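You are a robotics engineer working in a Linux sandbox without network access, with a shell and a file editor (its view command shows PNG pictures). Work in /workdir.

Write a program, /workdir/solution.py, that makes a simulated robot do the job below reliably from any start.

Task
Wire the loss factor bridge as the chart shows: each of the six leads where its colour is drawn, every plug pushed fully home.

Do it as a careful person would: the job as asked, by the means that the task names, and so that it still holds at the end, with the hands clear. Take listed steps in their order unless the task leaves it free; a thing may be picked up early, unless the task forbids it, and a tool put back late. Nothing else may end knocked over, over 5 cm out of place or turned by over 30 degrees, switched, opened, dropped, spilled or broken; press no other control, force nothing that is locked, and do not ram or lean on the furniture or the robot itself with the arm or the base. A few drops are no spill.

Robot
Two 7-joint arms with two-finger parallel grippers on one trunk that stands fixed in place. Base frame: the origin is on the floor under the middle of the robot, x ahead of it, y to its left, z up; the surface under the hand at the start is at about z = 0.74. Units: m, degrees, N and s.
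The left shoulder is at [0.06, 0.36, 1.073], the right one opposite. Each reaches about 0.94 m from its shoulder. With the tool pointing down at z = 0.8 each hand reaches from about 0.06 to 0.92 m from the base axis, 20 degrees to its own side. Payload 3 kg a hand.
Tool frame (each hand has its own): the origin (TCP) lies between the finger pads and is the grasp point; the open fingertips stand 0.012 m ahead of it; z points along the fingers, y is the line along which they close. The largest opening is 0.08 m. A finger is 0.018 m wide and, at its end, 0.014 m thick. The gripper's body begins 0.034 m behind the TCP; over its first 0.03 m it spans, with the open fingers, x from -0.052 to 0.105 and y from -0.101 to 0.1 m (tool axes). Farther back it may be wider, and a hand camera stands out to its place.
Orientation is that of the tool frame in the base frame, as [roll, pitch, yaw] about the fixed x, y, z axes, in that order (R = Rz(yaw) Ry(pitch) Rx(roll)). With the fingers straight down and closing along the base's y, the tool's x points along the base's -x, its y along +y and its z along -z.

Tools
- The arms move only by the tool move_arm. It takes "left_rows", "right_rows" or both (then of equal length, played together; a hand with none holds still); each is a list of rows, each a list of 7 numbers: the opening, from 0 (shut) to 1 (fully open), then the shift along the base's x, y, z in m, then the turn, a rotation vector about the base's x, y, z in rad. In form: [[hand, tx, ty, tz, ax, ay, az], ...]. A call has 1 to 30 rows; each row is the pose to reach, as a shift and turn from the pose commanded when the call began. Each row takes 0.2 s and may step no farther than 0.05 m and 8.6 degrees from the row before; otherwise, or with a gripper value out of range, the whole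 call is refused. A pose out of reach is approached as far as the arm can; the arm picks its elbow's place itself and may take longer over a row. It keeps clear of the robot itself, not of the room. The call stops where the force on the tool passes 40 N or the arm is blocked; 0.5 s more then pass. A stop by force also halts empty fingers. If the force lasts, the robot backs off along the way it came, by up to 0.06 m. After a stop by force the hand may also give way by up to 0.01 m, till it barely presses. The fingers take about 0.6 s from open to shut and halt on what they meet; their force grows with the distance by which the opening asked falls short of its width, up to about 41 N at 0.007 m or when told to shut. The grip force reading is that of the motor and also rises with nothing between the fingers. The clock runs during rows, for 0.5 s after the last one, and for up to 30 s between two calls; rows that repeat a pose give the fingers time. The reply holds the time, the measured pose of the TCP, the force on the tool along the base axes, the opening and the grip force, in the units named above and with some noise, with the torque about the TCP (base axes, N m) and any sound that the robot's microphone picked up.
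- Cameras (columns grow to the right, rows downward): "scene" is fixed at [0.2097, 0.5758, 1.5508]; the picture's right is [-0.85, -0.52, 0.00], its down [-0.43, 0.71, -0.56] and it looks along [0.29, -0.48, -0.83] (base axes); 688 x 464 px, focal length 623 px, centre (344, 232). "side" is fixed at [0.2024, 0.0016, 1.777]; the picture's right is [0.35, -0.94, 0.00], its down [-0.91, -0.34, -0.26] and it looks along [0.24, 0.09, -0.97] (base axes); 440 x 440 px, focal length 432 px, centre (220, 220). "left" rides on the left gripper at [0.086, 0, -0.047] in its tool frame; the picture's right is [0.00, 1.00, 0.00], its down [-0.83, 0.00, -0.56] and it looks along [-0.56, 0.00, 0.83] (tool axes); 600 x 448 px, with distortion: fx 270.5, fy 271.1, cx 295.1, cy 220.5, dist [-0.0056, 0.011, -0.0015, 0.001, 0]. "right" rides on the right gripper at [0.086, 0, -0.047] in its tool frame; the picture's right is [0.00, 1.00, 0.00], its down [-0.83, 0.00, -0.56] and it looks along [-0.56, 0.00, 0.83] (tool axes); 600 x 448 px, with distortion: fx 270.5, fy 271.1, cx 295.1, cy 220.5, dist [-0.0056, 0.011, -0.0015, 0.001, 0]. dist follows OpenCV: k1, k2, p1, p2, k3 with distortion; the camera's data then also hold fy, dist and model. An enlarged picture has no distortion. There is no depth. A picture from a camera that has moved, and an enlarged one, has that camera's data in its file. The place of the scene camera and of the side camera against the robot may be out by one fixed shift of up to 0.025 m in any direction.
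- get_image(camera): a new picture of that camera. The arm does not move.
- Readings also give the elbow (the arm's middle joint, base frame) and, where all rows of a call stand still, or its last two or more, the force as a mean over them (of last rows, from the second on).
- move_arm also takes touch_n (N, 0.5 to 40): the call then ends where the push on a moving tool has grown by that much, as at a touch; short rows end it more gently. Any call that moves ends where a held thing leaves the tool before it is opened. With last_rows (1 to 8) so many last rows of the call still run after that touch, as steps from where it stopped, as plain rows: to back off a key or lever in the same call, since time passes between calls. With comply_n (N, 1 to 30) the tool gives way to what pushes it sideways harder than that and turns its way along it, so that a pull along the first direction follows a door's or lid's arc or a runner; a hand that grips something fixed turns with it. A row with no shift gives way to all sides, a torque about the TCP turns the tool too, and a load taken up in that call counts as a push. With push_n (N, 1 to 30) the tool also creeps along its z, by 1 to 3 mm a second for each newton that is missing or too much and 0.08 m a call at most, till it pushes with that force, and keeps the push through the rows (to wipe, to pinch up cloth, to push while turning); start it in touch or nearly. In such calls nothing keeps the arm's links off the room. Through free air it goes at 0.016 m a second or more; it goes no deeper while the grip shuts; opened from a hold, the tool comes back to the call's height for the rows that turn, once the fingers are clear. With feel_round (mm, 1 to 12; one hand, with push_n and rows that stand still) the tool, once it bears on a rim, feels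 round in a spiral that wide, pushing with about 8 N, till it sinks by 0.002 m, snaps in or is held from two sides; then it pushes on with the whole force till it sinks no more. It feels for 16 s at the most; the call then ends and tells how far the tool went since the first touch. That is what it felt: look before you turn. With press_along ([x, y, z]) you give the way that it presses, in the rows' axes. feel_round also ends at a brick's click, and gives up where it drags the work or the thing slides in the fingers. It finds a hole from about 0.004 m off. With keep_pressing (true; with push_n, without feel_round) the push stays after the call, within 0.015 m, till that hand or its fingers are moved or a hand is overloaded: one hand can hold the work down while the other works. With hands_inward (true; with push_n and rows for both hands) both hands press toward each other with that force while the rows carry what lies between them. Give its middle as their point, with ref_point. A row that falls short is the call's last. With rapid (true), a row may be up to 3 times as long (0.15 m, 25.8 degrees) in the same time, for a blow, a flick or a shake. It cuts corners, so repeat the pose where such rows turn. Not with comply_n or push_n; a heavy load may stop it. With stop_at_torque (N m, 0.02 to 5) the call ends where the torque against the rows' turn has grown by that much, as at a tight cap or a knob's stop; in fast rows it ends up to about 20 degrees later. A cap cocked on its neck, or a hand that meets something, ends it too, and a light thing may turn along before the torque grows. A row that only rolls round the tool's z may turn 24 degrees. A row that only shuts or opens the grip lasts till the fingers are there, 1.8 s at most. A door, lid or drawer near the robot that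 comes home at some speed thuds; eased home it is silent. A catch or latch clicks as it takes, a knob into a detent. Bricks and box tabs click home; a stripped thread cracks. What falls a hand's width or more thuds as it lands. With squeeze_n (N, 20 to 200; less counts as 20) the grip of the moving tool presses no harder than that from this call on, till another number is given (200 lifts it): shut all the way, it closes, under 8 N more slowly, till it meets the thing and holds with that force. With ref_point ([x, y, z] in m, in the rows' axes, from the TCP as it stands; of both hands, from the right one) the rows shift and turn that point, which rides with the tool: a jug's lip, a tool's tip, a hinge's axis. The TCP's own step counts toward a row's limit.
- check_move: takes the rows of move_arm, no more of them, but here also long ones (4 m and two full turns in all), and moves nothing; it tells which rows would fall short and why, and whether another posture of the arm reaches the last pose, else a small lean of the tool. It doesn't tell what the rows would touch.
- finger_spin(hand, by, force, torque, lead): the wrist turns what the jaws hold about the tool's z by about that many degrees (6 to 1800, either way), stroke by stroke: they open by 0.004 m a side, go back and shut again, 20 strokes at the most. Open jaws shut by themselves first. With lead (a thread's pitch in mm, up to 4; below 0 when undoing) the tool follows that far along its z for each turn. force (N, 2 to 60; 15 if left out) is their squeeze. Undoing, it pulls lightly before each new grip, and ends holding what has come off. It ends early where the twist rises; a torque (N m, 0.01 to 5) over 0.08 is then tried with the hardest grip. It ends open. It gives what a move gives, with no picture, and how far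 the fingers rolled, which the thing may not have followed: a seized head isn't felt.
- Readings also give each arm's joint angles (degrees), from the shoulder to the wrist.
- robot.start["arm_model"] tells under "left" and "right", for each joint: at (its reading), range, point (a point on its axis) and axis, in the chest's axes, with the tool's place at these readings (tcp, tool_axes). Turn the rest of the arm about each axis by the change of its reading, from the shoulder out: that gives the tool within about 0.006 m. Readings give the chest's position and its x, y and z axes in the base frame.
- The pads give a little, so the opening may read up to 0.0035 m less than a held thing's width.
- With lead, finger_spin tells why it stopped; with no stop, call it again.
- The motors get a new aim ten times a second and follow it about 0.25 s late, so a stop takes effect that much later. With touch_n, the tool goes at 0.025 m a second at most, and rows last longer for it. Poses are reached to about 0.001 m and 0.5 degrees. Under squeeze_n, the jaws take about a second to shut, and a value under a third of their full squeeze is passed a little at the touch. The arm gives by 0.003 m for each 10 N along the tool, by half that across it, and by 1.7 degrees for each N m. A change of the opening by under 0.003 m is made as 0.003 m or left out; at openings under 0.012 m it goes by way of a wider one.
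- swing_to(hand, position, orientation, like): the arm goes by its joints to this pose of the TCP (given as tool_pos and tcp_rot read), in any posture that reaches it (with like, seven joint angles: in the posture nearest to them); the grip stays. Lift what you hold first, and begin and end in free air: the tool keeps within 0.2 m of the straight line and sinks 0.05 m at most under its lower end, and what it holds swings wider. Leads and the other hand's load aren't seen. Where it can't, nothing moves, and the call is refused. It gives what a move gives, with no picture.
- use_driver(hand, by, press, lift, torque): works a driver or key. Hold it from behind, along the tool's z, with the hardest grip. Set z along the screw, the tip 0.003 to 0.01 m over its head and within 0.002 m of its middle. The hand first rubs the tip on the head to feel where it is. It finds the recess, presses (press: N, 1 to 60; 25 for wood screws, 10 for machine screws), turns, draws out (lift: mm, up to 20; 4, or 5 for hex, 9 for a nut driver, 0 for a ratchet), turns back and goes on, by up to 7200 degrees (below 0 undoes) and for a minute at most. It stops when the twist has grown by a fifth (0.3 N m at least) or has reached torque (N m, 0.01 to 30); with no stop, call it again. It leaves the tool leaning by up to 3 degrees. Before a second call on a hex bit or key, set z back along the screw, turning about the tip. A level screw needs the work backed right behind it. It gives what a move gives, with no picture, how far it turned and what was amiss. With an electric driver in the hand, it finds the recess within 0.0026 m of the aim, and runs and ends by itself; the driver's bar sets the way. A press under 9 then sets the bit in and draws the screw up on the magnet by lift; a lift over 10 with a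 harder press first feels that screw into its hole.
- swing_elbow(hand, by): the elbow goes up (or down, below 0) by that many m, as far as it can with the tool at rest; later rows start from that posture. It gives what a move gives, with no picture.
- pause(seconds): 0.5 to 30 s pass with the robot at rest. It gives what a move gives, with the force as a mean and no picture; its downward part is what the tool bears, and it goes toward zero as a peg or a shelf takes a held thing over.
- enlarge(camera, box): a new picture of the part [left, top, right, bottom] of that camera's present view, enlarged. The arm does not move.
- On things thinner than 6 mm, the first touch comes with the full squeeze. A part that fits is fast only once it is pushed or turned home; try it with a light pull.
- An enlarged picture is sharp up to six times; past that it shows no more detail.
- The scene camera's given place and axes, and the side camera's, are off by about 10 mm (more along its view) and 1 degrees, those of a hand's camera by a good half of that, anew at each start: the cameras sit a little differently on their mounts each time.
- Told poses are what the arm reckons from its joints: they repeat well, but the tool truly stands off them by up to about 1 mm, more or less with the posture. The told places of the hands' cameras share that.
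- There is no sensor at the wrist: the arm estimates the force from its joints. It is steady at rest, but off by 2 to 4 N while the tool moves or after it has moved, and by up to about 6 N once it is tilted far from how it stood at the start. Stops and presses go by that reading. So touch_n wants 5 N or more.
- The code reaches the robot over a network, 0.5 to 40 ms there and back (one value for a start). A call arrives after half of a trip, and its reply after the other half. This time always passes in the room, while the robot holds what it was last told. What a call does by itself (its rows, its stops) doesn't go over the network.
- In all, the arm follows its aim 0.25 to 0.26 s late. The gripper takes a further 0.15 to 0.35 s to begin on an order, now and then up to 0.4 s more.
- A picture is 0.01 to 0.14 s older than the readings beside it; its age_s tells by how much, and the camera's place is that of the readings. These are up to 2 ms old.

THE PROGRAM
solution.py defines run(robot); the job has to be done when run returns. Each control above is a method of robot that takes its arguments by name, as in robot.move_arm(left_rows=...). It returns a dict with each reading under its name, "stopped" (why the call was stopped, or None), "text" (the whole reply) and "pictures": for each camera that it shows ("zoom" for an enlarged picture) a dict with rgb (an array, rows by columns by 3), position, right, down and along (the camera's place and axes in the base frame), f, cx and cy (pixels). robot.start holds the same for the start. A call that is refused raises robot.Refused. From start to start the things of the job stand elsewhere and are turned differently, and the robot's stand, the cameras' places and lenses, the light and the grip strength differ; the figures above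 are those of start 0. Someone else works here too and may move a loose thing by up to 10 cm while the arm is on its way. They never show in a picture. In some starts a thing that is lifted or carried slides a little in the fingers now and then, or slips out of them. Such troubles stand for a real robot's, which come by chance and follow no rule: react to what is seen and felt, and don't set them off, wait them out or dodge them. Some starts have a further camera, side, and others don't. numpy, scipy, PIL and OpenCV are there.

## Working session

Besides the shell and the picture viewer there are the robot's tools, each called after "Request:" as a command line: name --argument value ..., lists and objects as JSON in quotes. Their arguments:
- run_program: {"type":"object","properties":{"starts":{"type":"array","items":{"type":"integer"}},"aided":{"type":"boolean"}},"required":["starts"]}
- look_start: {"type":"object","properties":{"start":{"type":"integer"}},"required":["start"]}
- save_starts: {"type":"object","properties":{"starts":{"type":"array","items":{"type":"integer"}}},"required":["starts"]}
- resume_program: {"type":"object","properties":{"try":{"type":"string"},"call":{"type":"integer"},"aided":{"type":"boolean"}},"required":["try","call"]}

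Start 0 reads:
time_s: 0.0
left_tool_pos: [0.6116, 0.2692, 1.1178]
left_tcp_rot: [180.0, 0.0, 180.0]
left_wrist_force: [0.0, 0.0, 0.0]
left_torque: [0.0, 0.0, 0.0]
left_finger_gap: 0.08
left_grasp_force: 0.1
left_joint angles: [7.1, 0.2, 2.3, 111.3, 0.0, 68.5, 9.3]
left_elbow: [0.1431, 0.3461, 1.389]
right_tool_pos: [0.5315, -0.2185, 1.0643]
right_tcp_rot: [179.9, -0.1, -179.9]
right_wrist_force: [0.0, 0.0, 0.0]
right_torque: [0.0, 0.0, 0.0]
right_finger_gap: 0.08
right_grasp_force: 0.0
right_joint angles: [11.5, -8.9, 5.0, 129.7, 1.1, 59.2, 15.8]
right_elbow: [0.09, -0.3459, 1.3979]
chest position: [-0.0, 0.0, 1.073]
chest axes: [[1.0, 0.0, 0.0], [0.0, 1.0, 0.0], [0.0, 0.0, 1.0]]
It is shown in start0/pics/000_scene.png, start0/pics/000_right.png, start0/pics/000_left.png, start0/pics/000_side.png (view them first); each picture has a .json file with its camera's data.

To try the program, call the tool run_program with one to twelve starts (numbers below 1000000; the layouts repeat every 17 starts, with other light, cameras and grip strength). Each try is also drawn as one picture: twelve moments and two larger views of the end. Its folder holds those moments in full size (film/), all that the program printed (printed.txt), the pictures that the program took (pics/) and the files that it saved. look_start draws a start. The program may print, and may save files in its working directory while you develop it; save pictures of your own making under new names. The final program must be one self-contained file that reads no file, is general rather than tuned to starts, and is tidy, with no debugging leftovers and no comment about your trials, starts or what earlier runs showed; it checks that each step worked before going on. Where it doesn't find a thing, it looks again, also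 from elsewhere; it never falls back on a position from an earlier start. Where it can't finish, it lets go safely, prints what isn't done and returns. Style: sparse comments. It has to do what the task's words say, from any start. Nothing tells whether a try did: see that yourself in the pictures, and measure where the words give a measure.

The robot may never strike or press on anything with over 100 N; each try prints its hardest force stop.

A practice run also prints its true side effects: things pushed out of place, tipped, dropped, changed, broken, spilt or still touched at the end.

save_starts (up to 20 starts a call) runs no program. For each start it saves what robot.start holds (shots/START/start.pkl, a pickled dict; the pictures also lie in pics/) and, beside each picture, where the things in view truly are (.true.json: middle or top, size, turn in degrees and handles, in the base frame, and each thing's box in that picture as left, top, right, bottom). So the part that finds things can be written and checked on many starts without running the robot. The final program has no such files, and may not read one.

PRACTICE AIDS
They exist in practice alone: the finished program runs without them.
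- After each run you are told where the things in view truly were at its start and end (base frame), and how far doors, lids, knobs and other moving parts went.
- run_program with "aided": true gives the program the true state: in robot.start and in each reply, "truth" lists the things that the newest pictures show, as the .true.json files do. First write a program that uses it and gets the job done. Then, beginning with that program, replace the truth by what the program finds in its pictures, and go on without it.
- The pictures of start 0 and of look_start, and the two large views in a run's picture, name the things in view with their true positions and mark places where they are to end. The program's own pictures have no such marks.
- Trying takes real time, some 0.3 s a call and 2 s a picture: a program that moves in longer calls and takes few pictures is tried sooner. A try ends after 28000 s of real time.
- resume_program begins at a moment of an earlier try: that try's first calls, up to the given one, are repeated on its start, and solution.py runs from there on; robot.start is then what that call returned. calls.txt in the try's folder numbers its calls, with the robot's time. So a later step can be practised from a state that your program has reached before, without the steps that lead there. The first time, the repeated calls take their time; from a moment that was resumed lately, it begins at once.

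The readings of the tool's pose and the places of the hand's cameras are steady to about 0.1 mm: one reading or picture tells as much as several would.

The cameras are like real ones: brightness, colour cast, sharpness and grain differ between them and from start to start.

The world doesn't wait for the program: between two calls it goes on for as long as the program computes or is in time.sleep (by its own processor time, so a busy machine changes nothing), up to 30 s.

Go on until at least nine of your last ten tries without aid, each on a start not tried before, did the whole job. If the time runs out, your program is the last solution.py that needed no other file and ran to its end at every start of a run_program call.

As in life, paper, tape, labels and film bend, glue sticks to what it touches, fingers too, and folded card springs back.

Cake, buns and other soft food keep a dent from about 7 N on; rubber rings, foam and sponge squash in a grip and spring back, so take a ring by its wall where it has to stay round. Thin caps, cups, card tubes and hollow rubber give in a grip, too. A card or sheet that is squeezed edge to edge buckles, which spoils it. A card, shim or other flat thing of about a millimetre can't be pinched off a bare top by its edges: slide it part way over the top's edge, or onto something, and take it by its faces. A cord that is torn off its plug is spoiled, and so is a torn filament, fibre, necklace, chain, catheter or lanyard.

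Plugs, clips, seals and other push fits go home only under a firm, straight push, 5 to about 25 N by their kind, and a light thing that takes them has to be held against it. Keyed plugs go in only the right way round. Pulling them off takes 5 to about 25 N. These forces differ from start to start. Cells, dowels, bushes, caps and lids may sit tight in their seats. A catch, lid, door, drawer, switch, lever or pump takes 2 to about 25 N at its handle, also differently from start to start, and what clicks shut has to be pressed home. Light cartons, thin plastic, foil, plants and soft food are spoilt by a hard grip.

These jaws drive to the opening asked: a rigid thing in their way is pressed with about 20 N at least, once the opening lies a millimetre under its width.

```bash
cd /workdir; ls -laR . | head -50; cat start0/pics/*.json; nproc; free -g; python3 -V; pip list 2>/dev/null
```

```text
.:
total 16
drwxr-xr-x  4 agent agent 4096 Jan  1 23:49 .
drwxr-xr-x 22 root  root  4096 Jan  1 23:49 ..
drwxr-xr-x  2 agent agent 4096 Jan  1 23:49 pics
drwxr-xr-x  3 agent agent 4096 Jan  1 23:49 start0

./pics:
total 8
drwxr-xr-x 2 agent agent 4096 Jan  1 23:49 .
drwxr-xr-x 4 agent agent 4096 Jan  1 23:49 ..

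./start0:
total 12
drwxr-xr-x 3 agent agent 4096 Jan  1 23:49 .
drwxr-xr-x 4 agent agent 4096 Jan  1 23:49 ..
drwxr-xr-x 2 agent agent 4096 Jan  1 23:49 pics

./start0/pics:
total 1492
drwxr-xr-x 2 agent agent   4096 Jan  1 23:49 .
drwxr-xr-x 3 agent agent   4096 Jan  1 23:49 ..
-rw-r--r-- 1 agent agent    270 Jan  1  1970 000_left.json
-rw-r--r-- 1 agent agent 401124 Jan  1  1970 000_left.png
-rw-r--r-- 1 agent agent    274 Jan  1  1970 000_right.json
-rw-r--r-- 1 agent agent 371983 Jan  1  1970 000_right.png
-rw-r--r-- 1 agent agent    197 Jan  1  1970 000_scene.json
-rw-r--r-- 1 agent agent 420336 Jan  1  1970 000_scene.png
-rw-r--r-- 1 agent agent    196 Jan  1  1970 000_side.json
-rw-r--r-- 1 agent agent 306628 Jan  1  1970 000_side.png
{"position": [0.5256, 0.2705, 1.1639], "right": [0.0003, 1.0, 0.0012], "down": [0.8272, -0.0009, 0.562], "along": [0.562, 0.0008, -0.8272], "f": 270.5, "cx": 295.1, "cy": 220.5, "fy": 271.1, "dist": [-0.0056, 0.011, -0.0015, 0.001, 0], "model": "radial", "age_s": 0.035}{"position": [0.4452, -0.2185, 1.1124], "right": [-0.0006, 1.0, 0.0032], "down": [0.8284, -0.0012, 0.5601], "along": [0.5601, 0.0029, -0.8284], "f": 270.5, "cx": 295.1, "cy": 220.5, "fy": 271.1, "dist": [-0.0056, 0.011, -0.0015, 0.001, 0], "model": "radial", "age_s": 0.024}{"position": [0.2097, 0.5758, 1.5508], "right": [-0.8537, -0.5207, 0.0], "down": [-0.431, 0.7067, -0.5611], "along": [0.2922, -0.4791, -0.8277], "f": 623.3, "cx": 344.0, "cy": 232.0, "age_s": 0.05}{"position": [0.2024, 0.0016, 1.777], "right": [0.3481, -0.9375, 0.0], "down": [-0.9055, -0.3362, -0.2589], "along": [0.2427, 0.0901, -0.9659], "f": 432.2, "cx": 220.0, "cy": 220.0, "age_s": 0.02}2
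               total        used        free      shared  buff/cache   available
Mem:               3           0           3           0           0           3
Swap:              0           0           0
Python 3.13.15
```

View /workdir/start0/pics/000_scene.png

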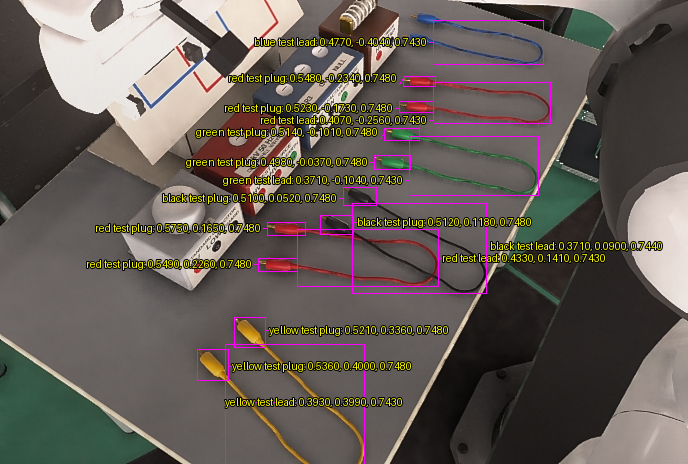

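View /workdir/start0/pics/000_right.png

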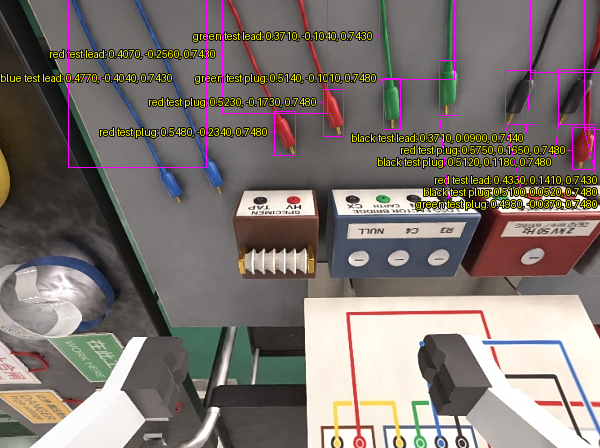

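View /workdir/start0/pics/000_left.png

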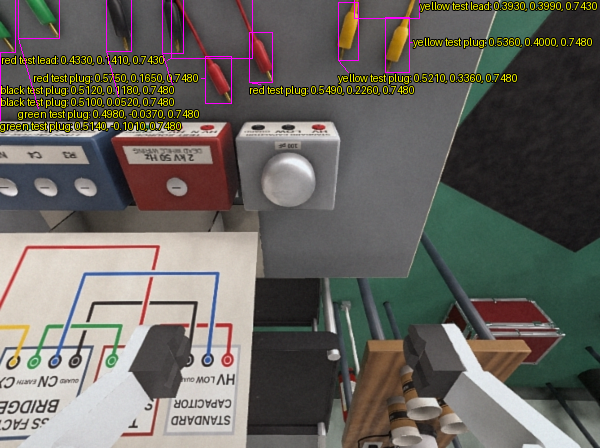

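View /workdir/start0/pics/000_side.png

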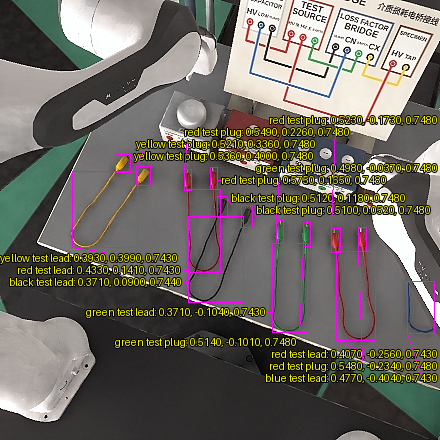

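Request:
save_starts --starts '[0,1,2,3,4,5,6,7,8,9,10,11,12,13,14,15,16]'

```text
shots/0: start.pkl, pics/000_scene.true.json, pics/000_right.true.json, pics/000_left.true.json, pics/000_side.true.json
shots/1: start.pkl, pics/000_scene.true.json, pics/000_right.true.json, pics/000_left.true.json, pics/000_side.true.json
shots/2: start.pkl, pics/000_scene.true.json, pics/000_right.true.json, pics/000_left.true.json, pics/000_side.true.json
shots/3: start.pkl, pics/000_scene.true.json, pics/000_right.true.json, pics/000_left.true.json, pics/000_side.true.json
shots/4: start.pkl, pics/000_scene.true.json, pics/000_right.true.json, pics/000_left.true.json, pics/000_side.true.json
shots/5: start.pkl, pics/000_scene.true.json, pics/000_right.true.json, pics/000_left.true.json, pics/000_side.true.json
shots/6: start.pkl, pics/000_scene.true.json, pics/000_right.true.json, pics/000_left.true.json, pics/000_side.true.json
shots/7: start.pkl, pics/000_scene.true.json, pics/000_right.true.json, pics/000_left.true.json, pics/000_side.true.json
shots/8: start.pkl, pics/000_scene.true.json, pics/000_right.true.json, pics/000_left.true.json, pics/000_side.true.json
shots/9: start.pkl, pics/000_scene.true.json, pics/000_right.true.json, pics/000_left.true.json, pics/000_side.true.json
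shots/10: start.pkl, pics/000_scene.true.json, pics/000_right.true.json, pics/000_left.true.json, pics/000_side.true.json
shots/11: start.pkl, pics/000_scene.true.json, pics/000_right.true.json, pics/000_left.true.json, pics/000_side.true.json
shots/12: start.pkl, pics/000_scene.true.json, pics/000_right.true.json, pics/000_left.true.json, pics/000_side.true.json
shots/13: start.pkl, pics/000_scene.true.json, pics/000_right.true.json, pics/000_left.true.json, pics/000_side.true.json
shots/14: start.pkl, pics/000_scene.true.json, pics/000_right.true.json, pics/000_left.true.json, pics/000_side.true.json
shots/15: start.pkl, pics/000_scene.true.json, pics/000_right.true.json, pics/000_left.true.json, pics/000_side.true.json
shots/16: start.pkl, pics/000_scene.true.json, pics/000_right.true.json, pics/000_left.true.json, pics/000_side.true.json
```

```bash
cd /workdir; ls shots/0 shots/0/pics; cat shots/0/pics/000_scene.true.json; echo; python3 -c "
import pickle
s=pickle.load(open('shots/0/start.pkl','rb'))
for k,v in s.items():
    if k=='pictures':
        for c,p in v.items(): print(c,{a:(b if a!='rgb' else b.shape) for a,b in p.items()})
    else: print(k,repr(v))
"; python3 -c "
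import numpy, scipy, PIL, cv2
print(numpy.__version__, scipy.__version__, PIL.__version__, cv2.__version__)
import matplotlib"
```

```text
shots/0:
pics
start.pkl

shots/0/pics:
000_left.json
000_left.png
000_left.true.json
000_right.json
000_right.png
000_right.true.json
000_scene.json
000_scene.png
000_scene.true.json
000_side.json
000_side.png
000_side.true.json
{"time_s": 0.0, "things": [{"name": "yellow test lead", "centre": [0.393, 0.399, 0.743], "corners": [[0.317, 0.442, 0.742], [0.305, 0.391, 0.742], [0.494, 0.342, 0.748], [0.509, 0.407, 0.748]], "top_z": 0.748, "box": [225, 344, 364, 464]}, {"name": "yellow test plug", "centre": [0.536, 0.4, 0.748], "size": [0.016, 0.016, 0.06], "yaw": -103.0, "tilt": 90, "foot_top_z": [0.74, 0.756], "box": [197, 349, 228, 380]}, {"name": "yellow test plug", "centre": [0.521, 0.336, 0.748], "size": [0.016, 0.016, 0.06], "yaw": -103.0, "tilt": 90, "foot_top_z": [0.74, 0.756], "box": [234, 317, 265, 347]}, {"name": "red test lead", "centre": [0.433, 0.141, 0.743], "corners": [[0.523, 0.215, 0.748], [0.344, 0.133, 0.742], [0.363, 0.086, 0.742], [0.549, 0.154, 0.748]], "top_z": 0.748, "box": [297, 229, 438, 286]}, {"name": "red test plug", "centre": [0.549, 0.226, 0.748], "size": [0.016, 0.016, 0.06], "yaw": -67.0, "tilt": 90, "foot_top_z": [0.74, 0.756], "box": [258, 258, 297, 271]}, {"name": "red test plug", "centre": [0.575, 0.165, 0.748], "size": [0.016, 0.016, 0.06], "yaw": -67.0, "tilt": 90, "foot_top_z": [0.74, 0.756], "box": [267, 222, 305, 235]}, {"name": "black test lead", "centre": [0.371, 0.09, 0.744], "corners": [[0.287, 0.121, 0.744], [0.281, 0.073, 0.742], [0.482, 0.053, 0.748], [0.484, 0.119, 0.748]], "top_z": 0.748, "box": [352, 203, 486, 293]}, {"name": "black test plug", "centre": [0.512, 0.118, 0.748], "size":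 [0.016, 0.016, 0.06], "yaw": -92.0, "tilt": 90, "foot_top_z": [0.74, 0.756], "box": [320, 215, 353, 234]}, {"name": "black test plug", "centre": [0.51, 0.052, 0.748], "size": [0.016, 0.016, 0.06], "yaw": -92.0, "tilt": 90, "foot_top_z": [0.74, 0.756], "box": [343, 187, 376, 205]}, {"name": "green test lead", "centre": [0.371, -0.104, 0.743], "corners": [[0.471, -0.044, 0.748], [0.278, -0.102, 0.742], [0.293, -0.148, 0.742], [0.487, -0.108, 0.748]], "top_z": 0.748, "box": [409, 136, 538, 195]}, {"name": "green test plug", "centre": [0.498, -0.037, 0.748], "size": [0.016, 0.016, 0.06], "yaw": -76.0, "tilt": 90, "foot_top_z": [0.74, 0.756], "box": [374, 155, 410, 169]}, {"name": "green test plug", "centre": [0.514, -0.101, 0.748], "size": [0.016, 0.016, 0.06], "yaw": -76.0, "tilt": 90, "foot_top_z": [0.74, 0.756], "box": [384, 128, 419, 140]}, {"name": "red test lead", "centre": [0.407, -0.256, 0.743], "corners": [[0.498, -0.183, 0.748], [0.318, -0.262, 0.742], [0.34, -0.311, 0.742], [0.522, -0.244, 0.748]], "top_z": 0.748, "box": [433, 82, 550, 123]}, {"name": "red test plug", "centre": [0.523, -0.173, 0.748], "size": [0.016, 0.016, 0.06], "yaw": -68.0, "tilt": 90, "foot_top_z": [0.74, 0.756], "box": [399, 101, 433, 112]}, {"name": "red test plug", "centre": [0.548, -0.234, 0.748], "size": [0.016, 0.016, 0.06], "yaw": -68.0, "tilt": 90, "foot_top_z": [0.74, 0.756], "box": [403, 76, 435, 86]}, {"name": "blue test lead", "centre": [0.477, -0.404, 0.743], "corners": [[0.577, -0.345, 0.748], [0.387, -0.396, 0.742], [0.398, -0.447, 0.742], [0.593, -0.41, 0.748]], "top_z": 0.748, "box": [433, 20, 543, 64]}]}
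stopped None
text 'time_s: 0.0\nleft_tool_pos: [0.6116, 0.2692, 1.1178]\nleft_tcp_rot: [180.0, 0.0, 180.0]\nleft_wrist_force: [0.0, 0.0, 0.0]\nleft_torque: [0.0, 0.0, 0.0]\nleft_finger_gap: 0.08\nleft_grasp_force: 0.1\nleft_joint angles: [7.1, 0.2, 2.3, 111.3, 0.0, 68.5, 9.3]\nleft_elbow: [0.1431, 0.3461, 1.389]\nright_tool_pos: [0.5315, -0.2185, 1.0643]\nright_tcp_rot: [179.9, -0.1, -179.9]\nright_wrist_force: [0.0, 0.0, 0.0]\nright_torque: [0.0, 0.0, 0.0]\nright_finger_gap: 0.08\nright_grasp_force: 0.0\nright_joint angles: [11.5, -8.9, 5.0, 129.7, 1.1, 59.2, 15.8]\nright_elbow: [0.09, -0.3459, 1.3979]\nchest position: [-0.0, 0.0, 1.073]\nchest axes: [[1.0, 0.0, 0.0], [0.0, 1.0, 0.0], [0.0, 0.0, 1.0]]'
time_s 0.0
left_tool_pos [0.6116, 0.2692, 1.1178]
left_tcp_rot [180.0, 0.0, 180.0]
left_wrist_force [0.0, 0.0, 0.0]
left_torque [0.0, 0.0, 0.0]
left_finger_gap 0.08
left_grasp_force 0.1
left_joint angles [7.1, 0.2, 2.3, 111.3, 0.0, 68.5, 9.3]
left_elbow [0.1431, 0.3461, 1.389]
right_tool_pos [0.5315, -0.2185, 1.0643]
right_tcp_rot [179.9, -0.1, -179.9]
right_wrist_force [0.0, 0.0, 0.0]
right_torque [0.0, 0.0, 0.0]
right_finger_gap 0.08
right_grasp_force 0.0
right_joint angles [11.5, -8.9, 5.0, 129.7, 1.1, 59.2, 15.8]
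right_elbow [0.09, -0.3459, 1.3979]
chest position [-0.0, 0.0, 1.073]
chest axes [[1.0, 0.0, 0.0], [0.0, 1.0, 0.0], [0.0, 0.0, 1.0]]
scene {'position': array([0.2097, 0.5758, 1.5508]), 'right': array([-0.8537, -0.5207,  0.    ]), 'down': array([-0.431 ,  0.7067, -0.5611]), 'along': array([ 0.2922, -0.4791, -0.8277]), 'f': 623.3, 'cx': 344.0, 'cy': 232.0, 'age_s': 0.05, 'rgb': (464, 688, 3)}
right {'position': array([ 0.4452, -0.2185,  1.1124]), 'right': array([-6.0e-04,  1.0e+00,  3.2e-03]), 'down': array([ 0.8284, -0.0012,  0.5601]), 'along': array([ 0.5601,  0.0029, -0.8284]), 'f': 270.5, 'cx': 295.1, 'cy': 220.5, 'fy': 271.1, 'dist': array([-0.0056,  0.011 , -0.0015,  0.001 ,  0.    ]), 'model': 'radial', 'age_s': 0.024, 'rgb': (448, 600, 3)}
left {'position': array([0.5256, 0.2705, 1.1639]), 'right': array([3.0e-04, 1.0e+00, 1.2e-03]), 'down': array([ 0.8272, -0.0009,  0.562 ]), 'along': array([ 5.620e-01,  8.000e-04, -8.272e-01]), 'f': 270.5, 'cx': 295.1, 'cy': 220.5, 'fy': 271.1, 'dist': array([-0.0056,  0.011 , -0.0015,  0.001 ,  0.    ]), 'model': 'radial', 'age_s': 0.035, 'rgb': (448, 600, 3)}
side {'position': array([2.024e-01, 1.600e-03, 1.777e+00]), 'right': array([ 0.3481, -0.9375,  0.    ]), 'down': array([-0.9055, -0.3362, -0.2589]), 'along': array([ 0.2427,  0.0901, -0.9659]), 'f': 432.2, 'cx': 220.0, 'cy': 220.0, 'age_s': 0.02, 'rgb': (440, 440, 3)}
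arm_model {'left': {'at': [7.08, 0.23, 2.26, 111.26, -0.01, 68.53, 9.34], 'range': [[-164.0, 164.0], [-99.0, 99.0], [-164.0, 164.0], [6.0, 174.0], [-164.0, 164.0], [-33.0, 179.0], [-209.0, 119.0]], 'point': [[0.06, 0.36, 0.0], [0.06, 0.36, 0.0], [0.0612, 0.3598, 0.316], [0.1426, 0.3465, 0.3157], [0.525, 0.2836, 0.2518], [0.525, 0.2836, 0.2518], [0.6119, 0.2693, 0.1448]], 'axis': [[0.0, 0.0, -1.0], [0.1232, 0.9924, 0.0], [-0.0039, 0.0005, -1.0], [0.1622, 0.9868, -0.0002], [-0.9182, 0.151, 0.3663], [0.1623, 0.9868, -0.0001], [0.0003, 0.0, 1.0]], 'slides': [False, False, False, False, False, False, False], 'tcp': [0.6118, 0.2693, 0.0448], 'tool_axes': [[-1.0, -0.0001, 0.0003], [-0.0001, 1.0, 0.0], [-0.0003, 0.0, -1.0]]}, 'right': {'at': [11.49, -8.88, 5.0, 129.74, 1.08, 59.21, 15.82], 'range': [[-164.0, 164.0], [-99.0, 99.0], [-164.0, 164.0], [6.0, 174.0], [-164.0, 164.0], [-33.0, 179.0], [-209.0, 119.0]], 'point': [[0.06, -0.36, 0.0], [0.06, -0.36, 0.0], [0.0122, -0.3697, 0.3122], [0.0903, -0.3465, 0.3249], [0.4475, -0.2429, 0.1985], [0.4475, -0.2429, 0.1985], [0.5319, -0.2186, 0.0914]], 'axis': [[0.0, 0.0, 1.0], [-0.1993, 0.9799, 0.0], [-0.1513, -0.0308, 0.988], [-0.2829, 0.9591, -0.0134], [0.825, 0.2361, -0.5135], [-0.2736, 0.9618, 0.0027], [-0.0025, 0.0021, -1.0]], 'slides': [False, False, False, False, False, False, False], 'tcp': [0.5316, -0.2184, -0.0086], 'tool_axes': [[-1.0, -0.001, 0.0025], [-0.001, 1.0, 0.0021], [-0.0025, 0.0021, -1.0]]}}
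2.3.5 1.16.1 12.3.0 4.12.0Traceback (most recent call last):
  File "<string>", line 4, in <module>
    import matplotlib
ModuleNotFoundError: No module named 'matplotlib'
```

```bash
cd /workdir; mkdir -p v; cat > mont.py <<'E'
import pickle, numpy as np, cv2, sys
def load(i): return pickle.load(open(f'shots/{i}/start.pkl','rb'))
def mont(ims, cols, name, labels=None):
    h=max(i.shape[0] for i in ims); w=max(i.shape[1] for i in ims)
    rows=(len(ims)+cols-1)//cols
    M=np.zeros((rows*h,cols*w,3),np.uint8)
    for k,i in enumerate(ims):
        M[k//cols*h:k//cols*h+i.shape[0],k%cols*w:k%cols*w+i.shape[1]]=i
        if labels: cv2.putText(M,str(labels[k]),(k%cols*w+5,k//cols*h+20),0,0.6,(255,255,0),2)
    cv2.imwrite(name,M[...,::-1])
if __name__=='__main__':
    S=[load(i) for i in range(17)]
    for a in range(0,17,6):
        mont([s['pictures']['scene']['rgb'] for s in S[a:a+6]],3,f'v/scene{a}.png',list(range(a,a+6)))
    for i,s in enumerate(S):
        print(i,s['left_tool_pos'],s['right_tool_pos'],s['chest position'],list(s['pictures']), s['pictures']['scene']['position'], s['pictures']['left']['f'], s['arm_model']['left']['point'][0])
E
python3 mont.py
```

```text
0 [0.6116, 0.2692, 1.1178] [0.5315, -0.2185, 1.0643] [-0.0, 0.0, 1.073] ['scene', 'right', 'left', 'side'] [0.2097 0.5758 1.5508] 270.5 [0.06, 0.36, 0.0]
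1 [0.5351, 0.1189, 1.0194] [0.5029, -0.2681, 1.0846] [-0.0001, -0.0002, 1.073] ['scene', 'right', 'left', 'side'] [0.2804 0.6987 1.1037] 270.5 [0.06, 0.36, 0.0]
2 [0.5892, 0.3521, 1.0635] [0.4049, -0.0647, 1.1015] [0.0, 0.0, 1.073] ['scene', 'right', 'left', 'side'] [ 0.378  -0.1606  1.7515] 270.5 [0.06, 0.36, 0.0]
3 [0.5678, 0.2707, 1.0262] [0.6, -0.1454, 1.1096] [-0.0002, -0.0001, 1.0731] ['scene', 'right', 'left', 'side'] [ 0.3068 -0.745   1.188 ] 270.5 [0.06, 0.36, 0.0]
4 [0.4959, 0.2494, 1.0685] [0.6574, -0.2176, 1.0682] [0.0, -0.0001, 1.0729] ['scene', 'right', 'left', 'side'] [ 0.543  -0.6868  1.0613] 270.5 [0.06, 0.36, 0.0]
5 [0.6006, 0.2443, 1.093] [0.6661, -0.1727, 1.0642] [-0.0002, 0.0, 1.073] ['scene', 'right', 'left', 'side'] [ 0.3187 -0.6117  1.5095] 270.5 [0.06, 0.36, 0.0]
6 [0.5414, 0.1486, 1.0837] [0.5246, -0.2897, 1.0406] [-0.0001, 0.0001, 1.073] ['scene', 'right', 'left', 'side'] [0.0913 0.6655 1.0867] 270.5 [0.06, 0.36, 0.0]
7 [0.4537, 0.2613, 1.1217] [0.5932, -0.1766, 1.0472] [0.0, 0.0, 1.073] ['scene', 'right', 'left', 'side'] [0.0337 0.7317 1.1601] 270.5 [0.06, 0.36, 0.0]
8 [0.4709, 0.3228, 1.113] [0.4056, -0.0618, 1.052] [-0.0002, -0.0, 1.073] ['scene', 'right', 'left', 'side'] [-0.0186  0.691   1.2035] 270.5 [0.06, 0.36, 0.0]
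9 [0.4781, 0.2216, 1.0431] [0.5633, -0.2321, 1.044] [-0.0, 0.0001, 1.0731] ['scene', 'right', 'left', 'side'] [ 0.2186 -0.6102  1.4921] 270.5 [0.06, 0.36, 0.0]
10 [0.5646, 0.2871, 1.1052] [0.5205, -0.212, 1.1046] [0.0001, 0.0, 1.073] ['scene', 'right', 'left', 'side'] [0.2155 0.746  1.2498] 270.5 [0.06, 0.36, 0.0]
11 [0.5303, 0.2633, 1.1045] [0.5029, -0.1463, 1.0188] [0.0, 0.0001, 1.0731] ['scene', 'right', 'left', 'side'] [0.2426 0.7622 1.3581] 270.5 [0.06, 0.36, 0.0]
12 [0.6294, 0.2144, 1.0177] [0.5486, -0.3583, 1.0743] [-0.0001, 0.0001, 1.073] ['scene', 'right', 'left', 'side'] [0.2755 0.8178 1.27  ] 270.5 [0.06, 0.36, 0.0]
13 [0.4479, 0.3761, 1.091] [0.5767, -0.119, 1.1034] [0.0001, -0.0, 1.0731] ['scene', 'right', 'left', 'side'] [0.1077 0.8679 1.1081] 270.5 [0.06, 0.36, 0.0]
14 [0.5972, 0.3146, 1.0965] [0.619, -0.2786, 1.1184] [-0.0001, -0.0, 1.0729] ['scene', 'right', 'left', 'side'] [ 0.0788 -0.0437  2.0544] 270.5 [0.06, 0.36, 0.0]
15 [0.5203, 0.1987, 1.0783] [0.4813, -0.2152, 1.0252] [-0.0, -0.0001, 1.0728] ['scene', 'right', 'left', 'side'] [0.38  0.692 1.361] 270.5 [0.06, 0.36, 0.0]
16 [0.5845, 0.3036, 1.0768] [0.501, -0.1941, 1.058] [-0.0002, -0.0001, 1.073] ['scene', 'right', 'left', 'side'] [0.0964 0.6326 1.4541] 270.5 [0.06, 0.36, 0.0]
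```

View /workdir/v/scene0.png

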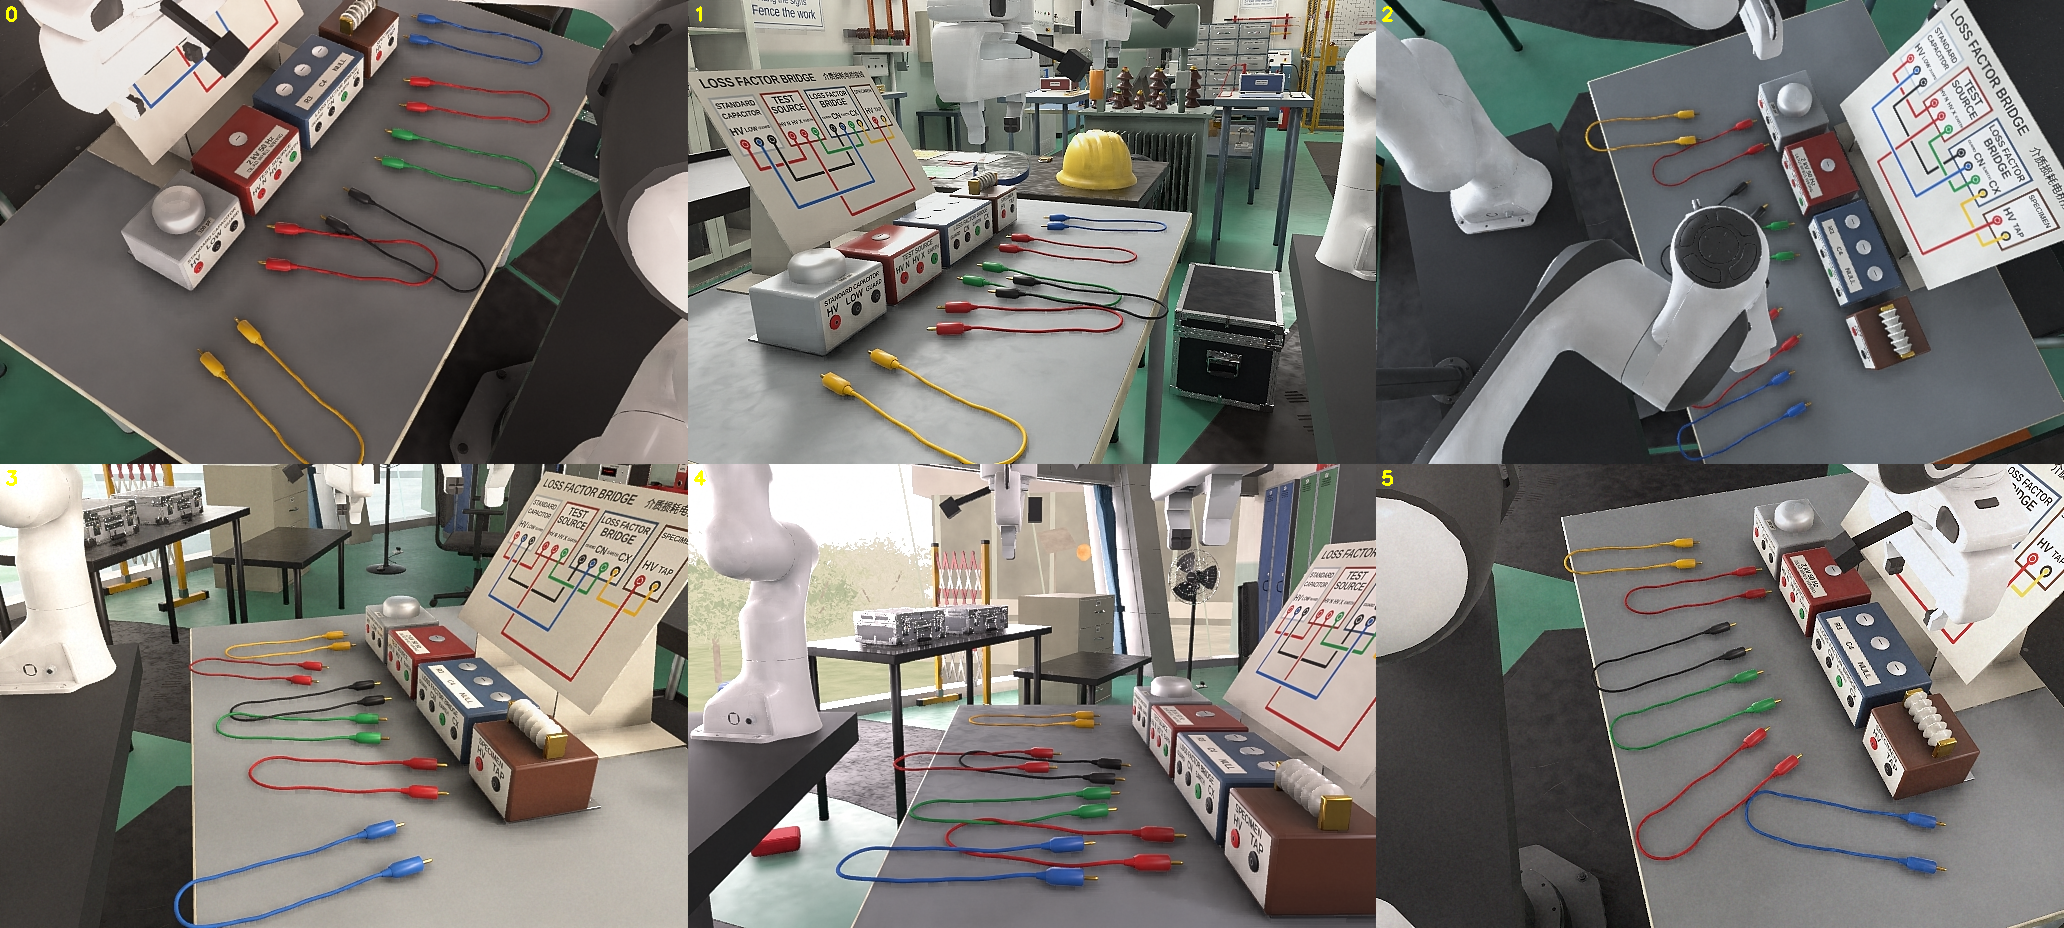

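View /workdir/v/scene6.png

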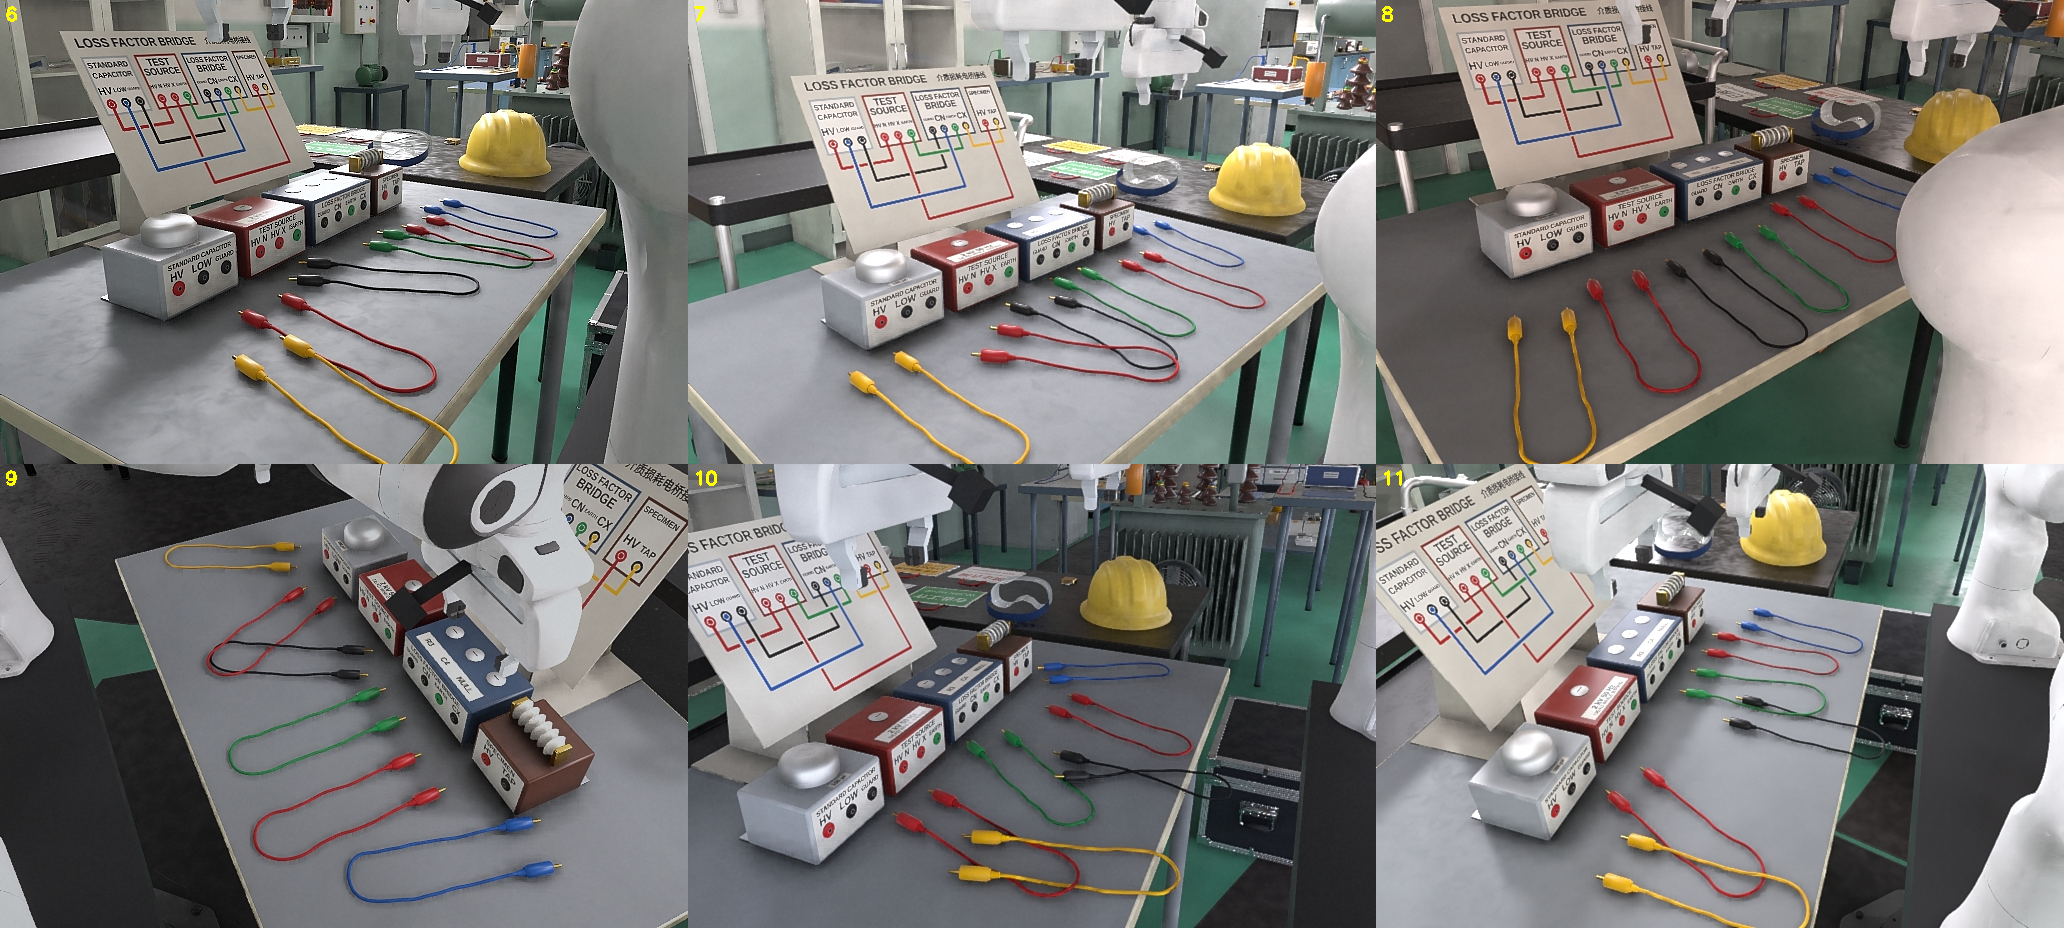

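View /workdir/v/scene12.png

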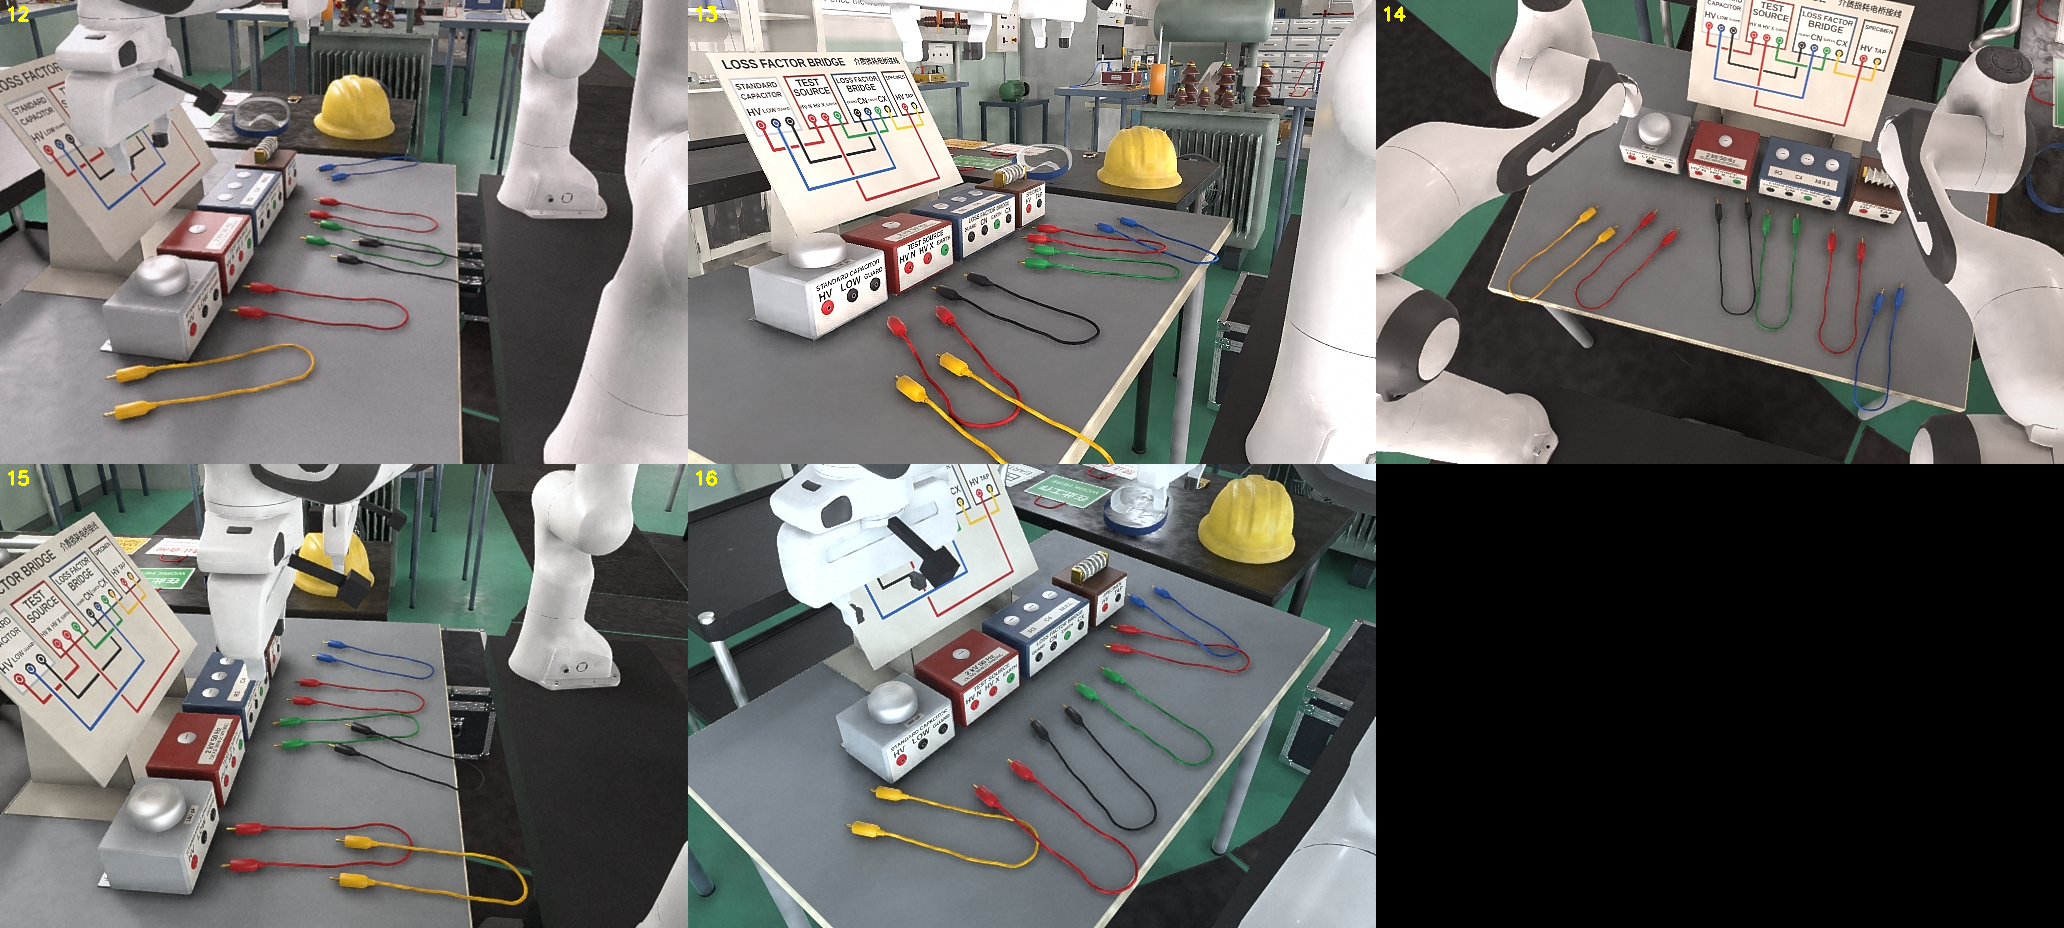

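```bash
cd /workdir; python3 - <<'E'
import json,glob
for i in range(17):
    T={}
    for f in glob.glob(f'shots/{i}/pics/*.true.json'):
        for t in json.load(open(f))['things']:
            T[(t['name'],tuple(t['centre']))]=t
    print(i, sorted(set(k[0] for k in T if 'test' not in k[0])))
    print('   ',' '.join(f"{k[0][:3]}({k[1][0]:.2f},{k[1][1]:.2f},{k[1][2]:.3f},{t['yaw']+90:.0f})" for k,t in sorted(T.items(),key=lambda kv:-kv[0][1][1]) if 'plug' in k[0]))
E
```

```text
0 []
    yel(0.54,0.40,0.748,-13) yel(0.52,0.34,0.748,-13) red(0.55,0.23,0.748,23) red(0.57,0.17,0.748,23) bla(0.51,0.12,0.748,-2) bla(0.51,0.05,0.748,-2) gre(0.50,-0.04,0.748,14) gre(0.51,-0.10,0.748,14) red(0.52,-0.17,0.748,22) red(0.55,-0.23,0.748,22)
1 []
    yel(0.67,0.28,0.748,-16) yel(0.65,0.21,0.748,-16) red(0.62,0.12,0.748,23) red(0.64,0.05,0.748,20) bla(0.59,-0.02,0.748,8) gre(0.66,-0.04,0.748,-3) bla(0.58,-0.07,0.748,0) gre(0.66,-0.11,0.748,-3) red(0.67,-0.21,0.748,3) red(0.67,-0.28,0.748,3)
2 []
    yel(0.47,0.40,0.748,-15) yel(0.45,0.34,0.748,-14) red(0.58,0.33,0.748,4) red(0.59,0.27,0.748,4) bla(0.52,0.19,0.748,19) bla(0.54,0.12,0.748,25) gre(0.58,0.08,0.748,-11) gre(0.56,0.02,0.748,-14) red(0.49,-0.09,0.748,17) red(0.51,-0.15,0.748,17)
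3 []
    yel(0.57,0.41,0.748,-1) yel(0.57,0.35,0.748,-1) red(0.50,0.26,0.748,-28) red(0.47,0.20,0.748,-28) bla(0.57,0.15,0.748,3) bla(0.57,0.09,0.748,1) gre(0.54,0.03,0.748,-17) gre(0.53,-0.03,0.748,-17) red(0.58,-0.11,0.748,-21) red(0.56,-0.17,0.748,-21)
4 []
    yel(0.65,0.44,0.748,-6) yel(0.64,0.37,0.748,-6) red(0.55,0.19,0.748,-4) bla(0.65,0.14,0.748,-16) red(0.54,0.12,0.748,1) bla(0.63,0.08,0.748,-9) gre(0.62,0.02,0.748,4) gre(0.61,-0.04,0.748,12) red(0.67,-0.10,0.748,-9) red(0.65,-0.16,0.748,-2)
5 []
    yel(0.55,0.40,0.748,-11) yel(0.53,0.34,0.748,-11) red(0.64,0.28,0.748,-3) red(0.63,0.21,0.748,-3) bla(0.55,0.14,0.748,6) bla(0.55,0.08,0.748,6) gre(0.56,0.03,0.748,6) gre(0.56,-0.04,0.748,6) red(0.53,-0.10,0.748,26) red(0.56,-0.15,0.748,24)
6 []
    yel(0.47,0.26,0.748,-14) yel(0.46,0.19,0.748,-13) red(0.54,0.17,0.748,-9) red(0.53,0.10,0.748,-10) bla(0.55,0.03,0.748,24) bla(0.58,-0.03,0.748,24) gre(0.54,-0.14,0.748,11) gre(0.55,-0.21,0.748,10) red(0.53,-0.25,0.748,-8) red(0.52,-0.32,0.748,-9)
7 []
    yel(0.62,0.42,0.748,0) yel(0.62,0.36,0.748,0) red(0.54,0.27,0.748,35) red(0.58,0.21,0.748,26) bla(0.62,0.15,0.748,12) bla(0.58,0.08,0.748,12) gre(0.63,0.03,0.748,2) gre(0.63,-0.04,0.748,-7) red(0.59,-0.12,0.748,-3) red(0.59,-0.18,0.748,-3)
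8 []
    yel(0.61,0.48,0.748,-22) yel(0.58,0.41,0.748,-22) red(0.63,0.35,0.748,-15) red(0.61,0.29,0.748,-15) bla(0.61,0.23,0.748,-5) bla(0.60,0.16,0.748,-5) gre(0.63,0.09,0.748,-12) gre(0.61,0.03,0.748,-12) red(0.67,-0.06,0.748,-7) red(0.66,-0.12,0.748,-7)
9 []
    yel(0.58,0.40,0.748,-29) yel(0.55,0.34,0.748,-29) red(0.54,0.26,0.748,19) red(0.58,0.20,0.748,24) bla(0.58,0.08,0.748,-30) bla(0.55,0.03,0.748,-28) gre(0.55,-0.02,0.748,-1) gre(0.55,-0.09,0.748,-1) red(0.54,-0.16,0.748,0) red(0.54,-0.22,0.748,0)
10 []
    yel(0.50,0.27,0.748,17) red(0.63,0.21,0.748,-14) yel(0.52,0.20,0.748,18) red(0.61,0.15,0.748,-14) bla(0.47,0.03,0.750,216) gre(0.64,0.01,0.748,-33) bla(0.49,-0.02,0.748,176) gre(0.60,-0.04,0.748,-33) red(0.57,-0.16,0.748,-16) red(0.55,-0.22,0.748,-16)
11 []
    yel(0.51,0.41,0.748,0) yel(0.51,0.34,0.748,0) red(0.57,0.28,0.748,-25) red(0.55,0.23,0.748,-25) bla(0.46,0.07,0.748,-2) gre(0.56,0.01,0.748,4) bla(0.46,-0.00,0.748,-2) gre(0.56,-0.06,0.748,4) red(0.57,-0.13,0.748,1) red(0.57,-0.19,0.748,1)
12 []
    yel(0.61,0.37,0.748,28) yel(0.64,0.32,0.748,28) red(0.53,0.16,0.748,2) red(0.54,0.09,0.748,2) bla(0.41,-0.02,0.748,-8) gre(0.48,-0.08,0.748,-10) bla(0.39,-0.09,0.748,-3) gre(0.47,-0.14,0.748,-12) red(0.50,-0.19,0.748,-6) red(0.49,-0.25,0.748,-6)
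13 []
    yel(0.46,0.45,0.748,-17) yel(0.45,0.39,0.748,-16) red(0.56,0.35,0.748,-31) red(0.53,0.30,0.748,-30) bla(0.57,0.24,0.748,-10) bla(0.56,0.17,0.748,-10) gre(0.51,0.07,0.748,15) gre(0.53,0.00,0.748,15) red(0.57,-0.05,0.748,11) red(0.58,-0.11,0.748,11)
14 []
    yel(0.54,0.36,0.748,-33) yel(0.50,0.31,0.748,-33) red(0.56,0.23,0.748,-28) red(0.53,0.17,0.748,-28) bla(0.61,0.09,0.748,17) bla(0.63,0.02,0.748,17) gre(0.61,-0.03,0.748,7) gre(0.62,-0.09,0.748,7) red(0.61,-0.17,0.748,7) red(0.60,-0.24,0.748,6)
15 []
    yel(0.42,0.24,0.748,-2) red(0.57,0.23,0.748,8) yel(0.42,0.17,0.748,-2) red(0.58,0.16,0.748,8) bla(0.46,-0.03,0.748,-21) gre(0.55,-0.04,0.748,14) bla(0.44,-0.09,0.748,-21) gre(0.57,-0.10,0.748,14) red(0.56,-0.17,0.748,-2) red(0.55,-0.24,0.748,-2)
16 []
    yel(0.60,0.40,0.748,26) yel(0.62,0.34,0.748,26) red(0.51,0.26,0.748,-5) red(0.50,0.18,0.748,-5) bla(0.53,0.10,0.748,-20) bla(0.51,0.04,0.748,-20) gre(0.53,-0.03,0.748,-10) gre(0.52,-0.09,0.748,-10) red(0.56,-0.17,0.748,22) red(0.58,-0.23,0.748,22)
```

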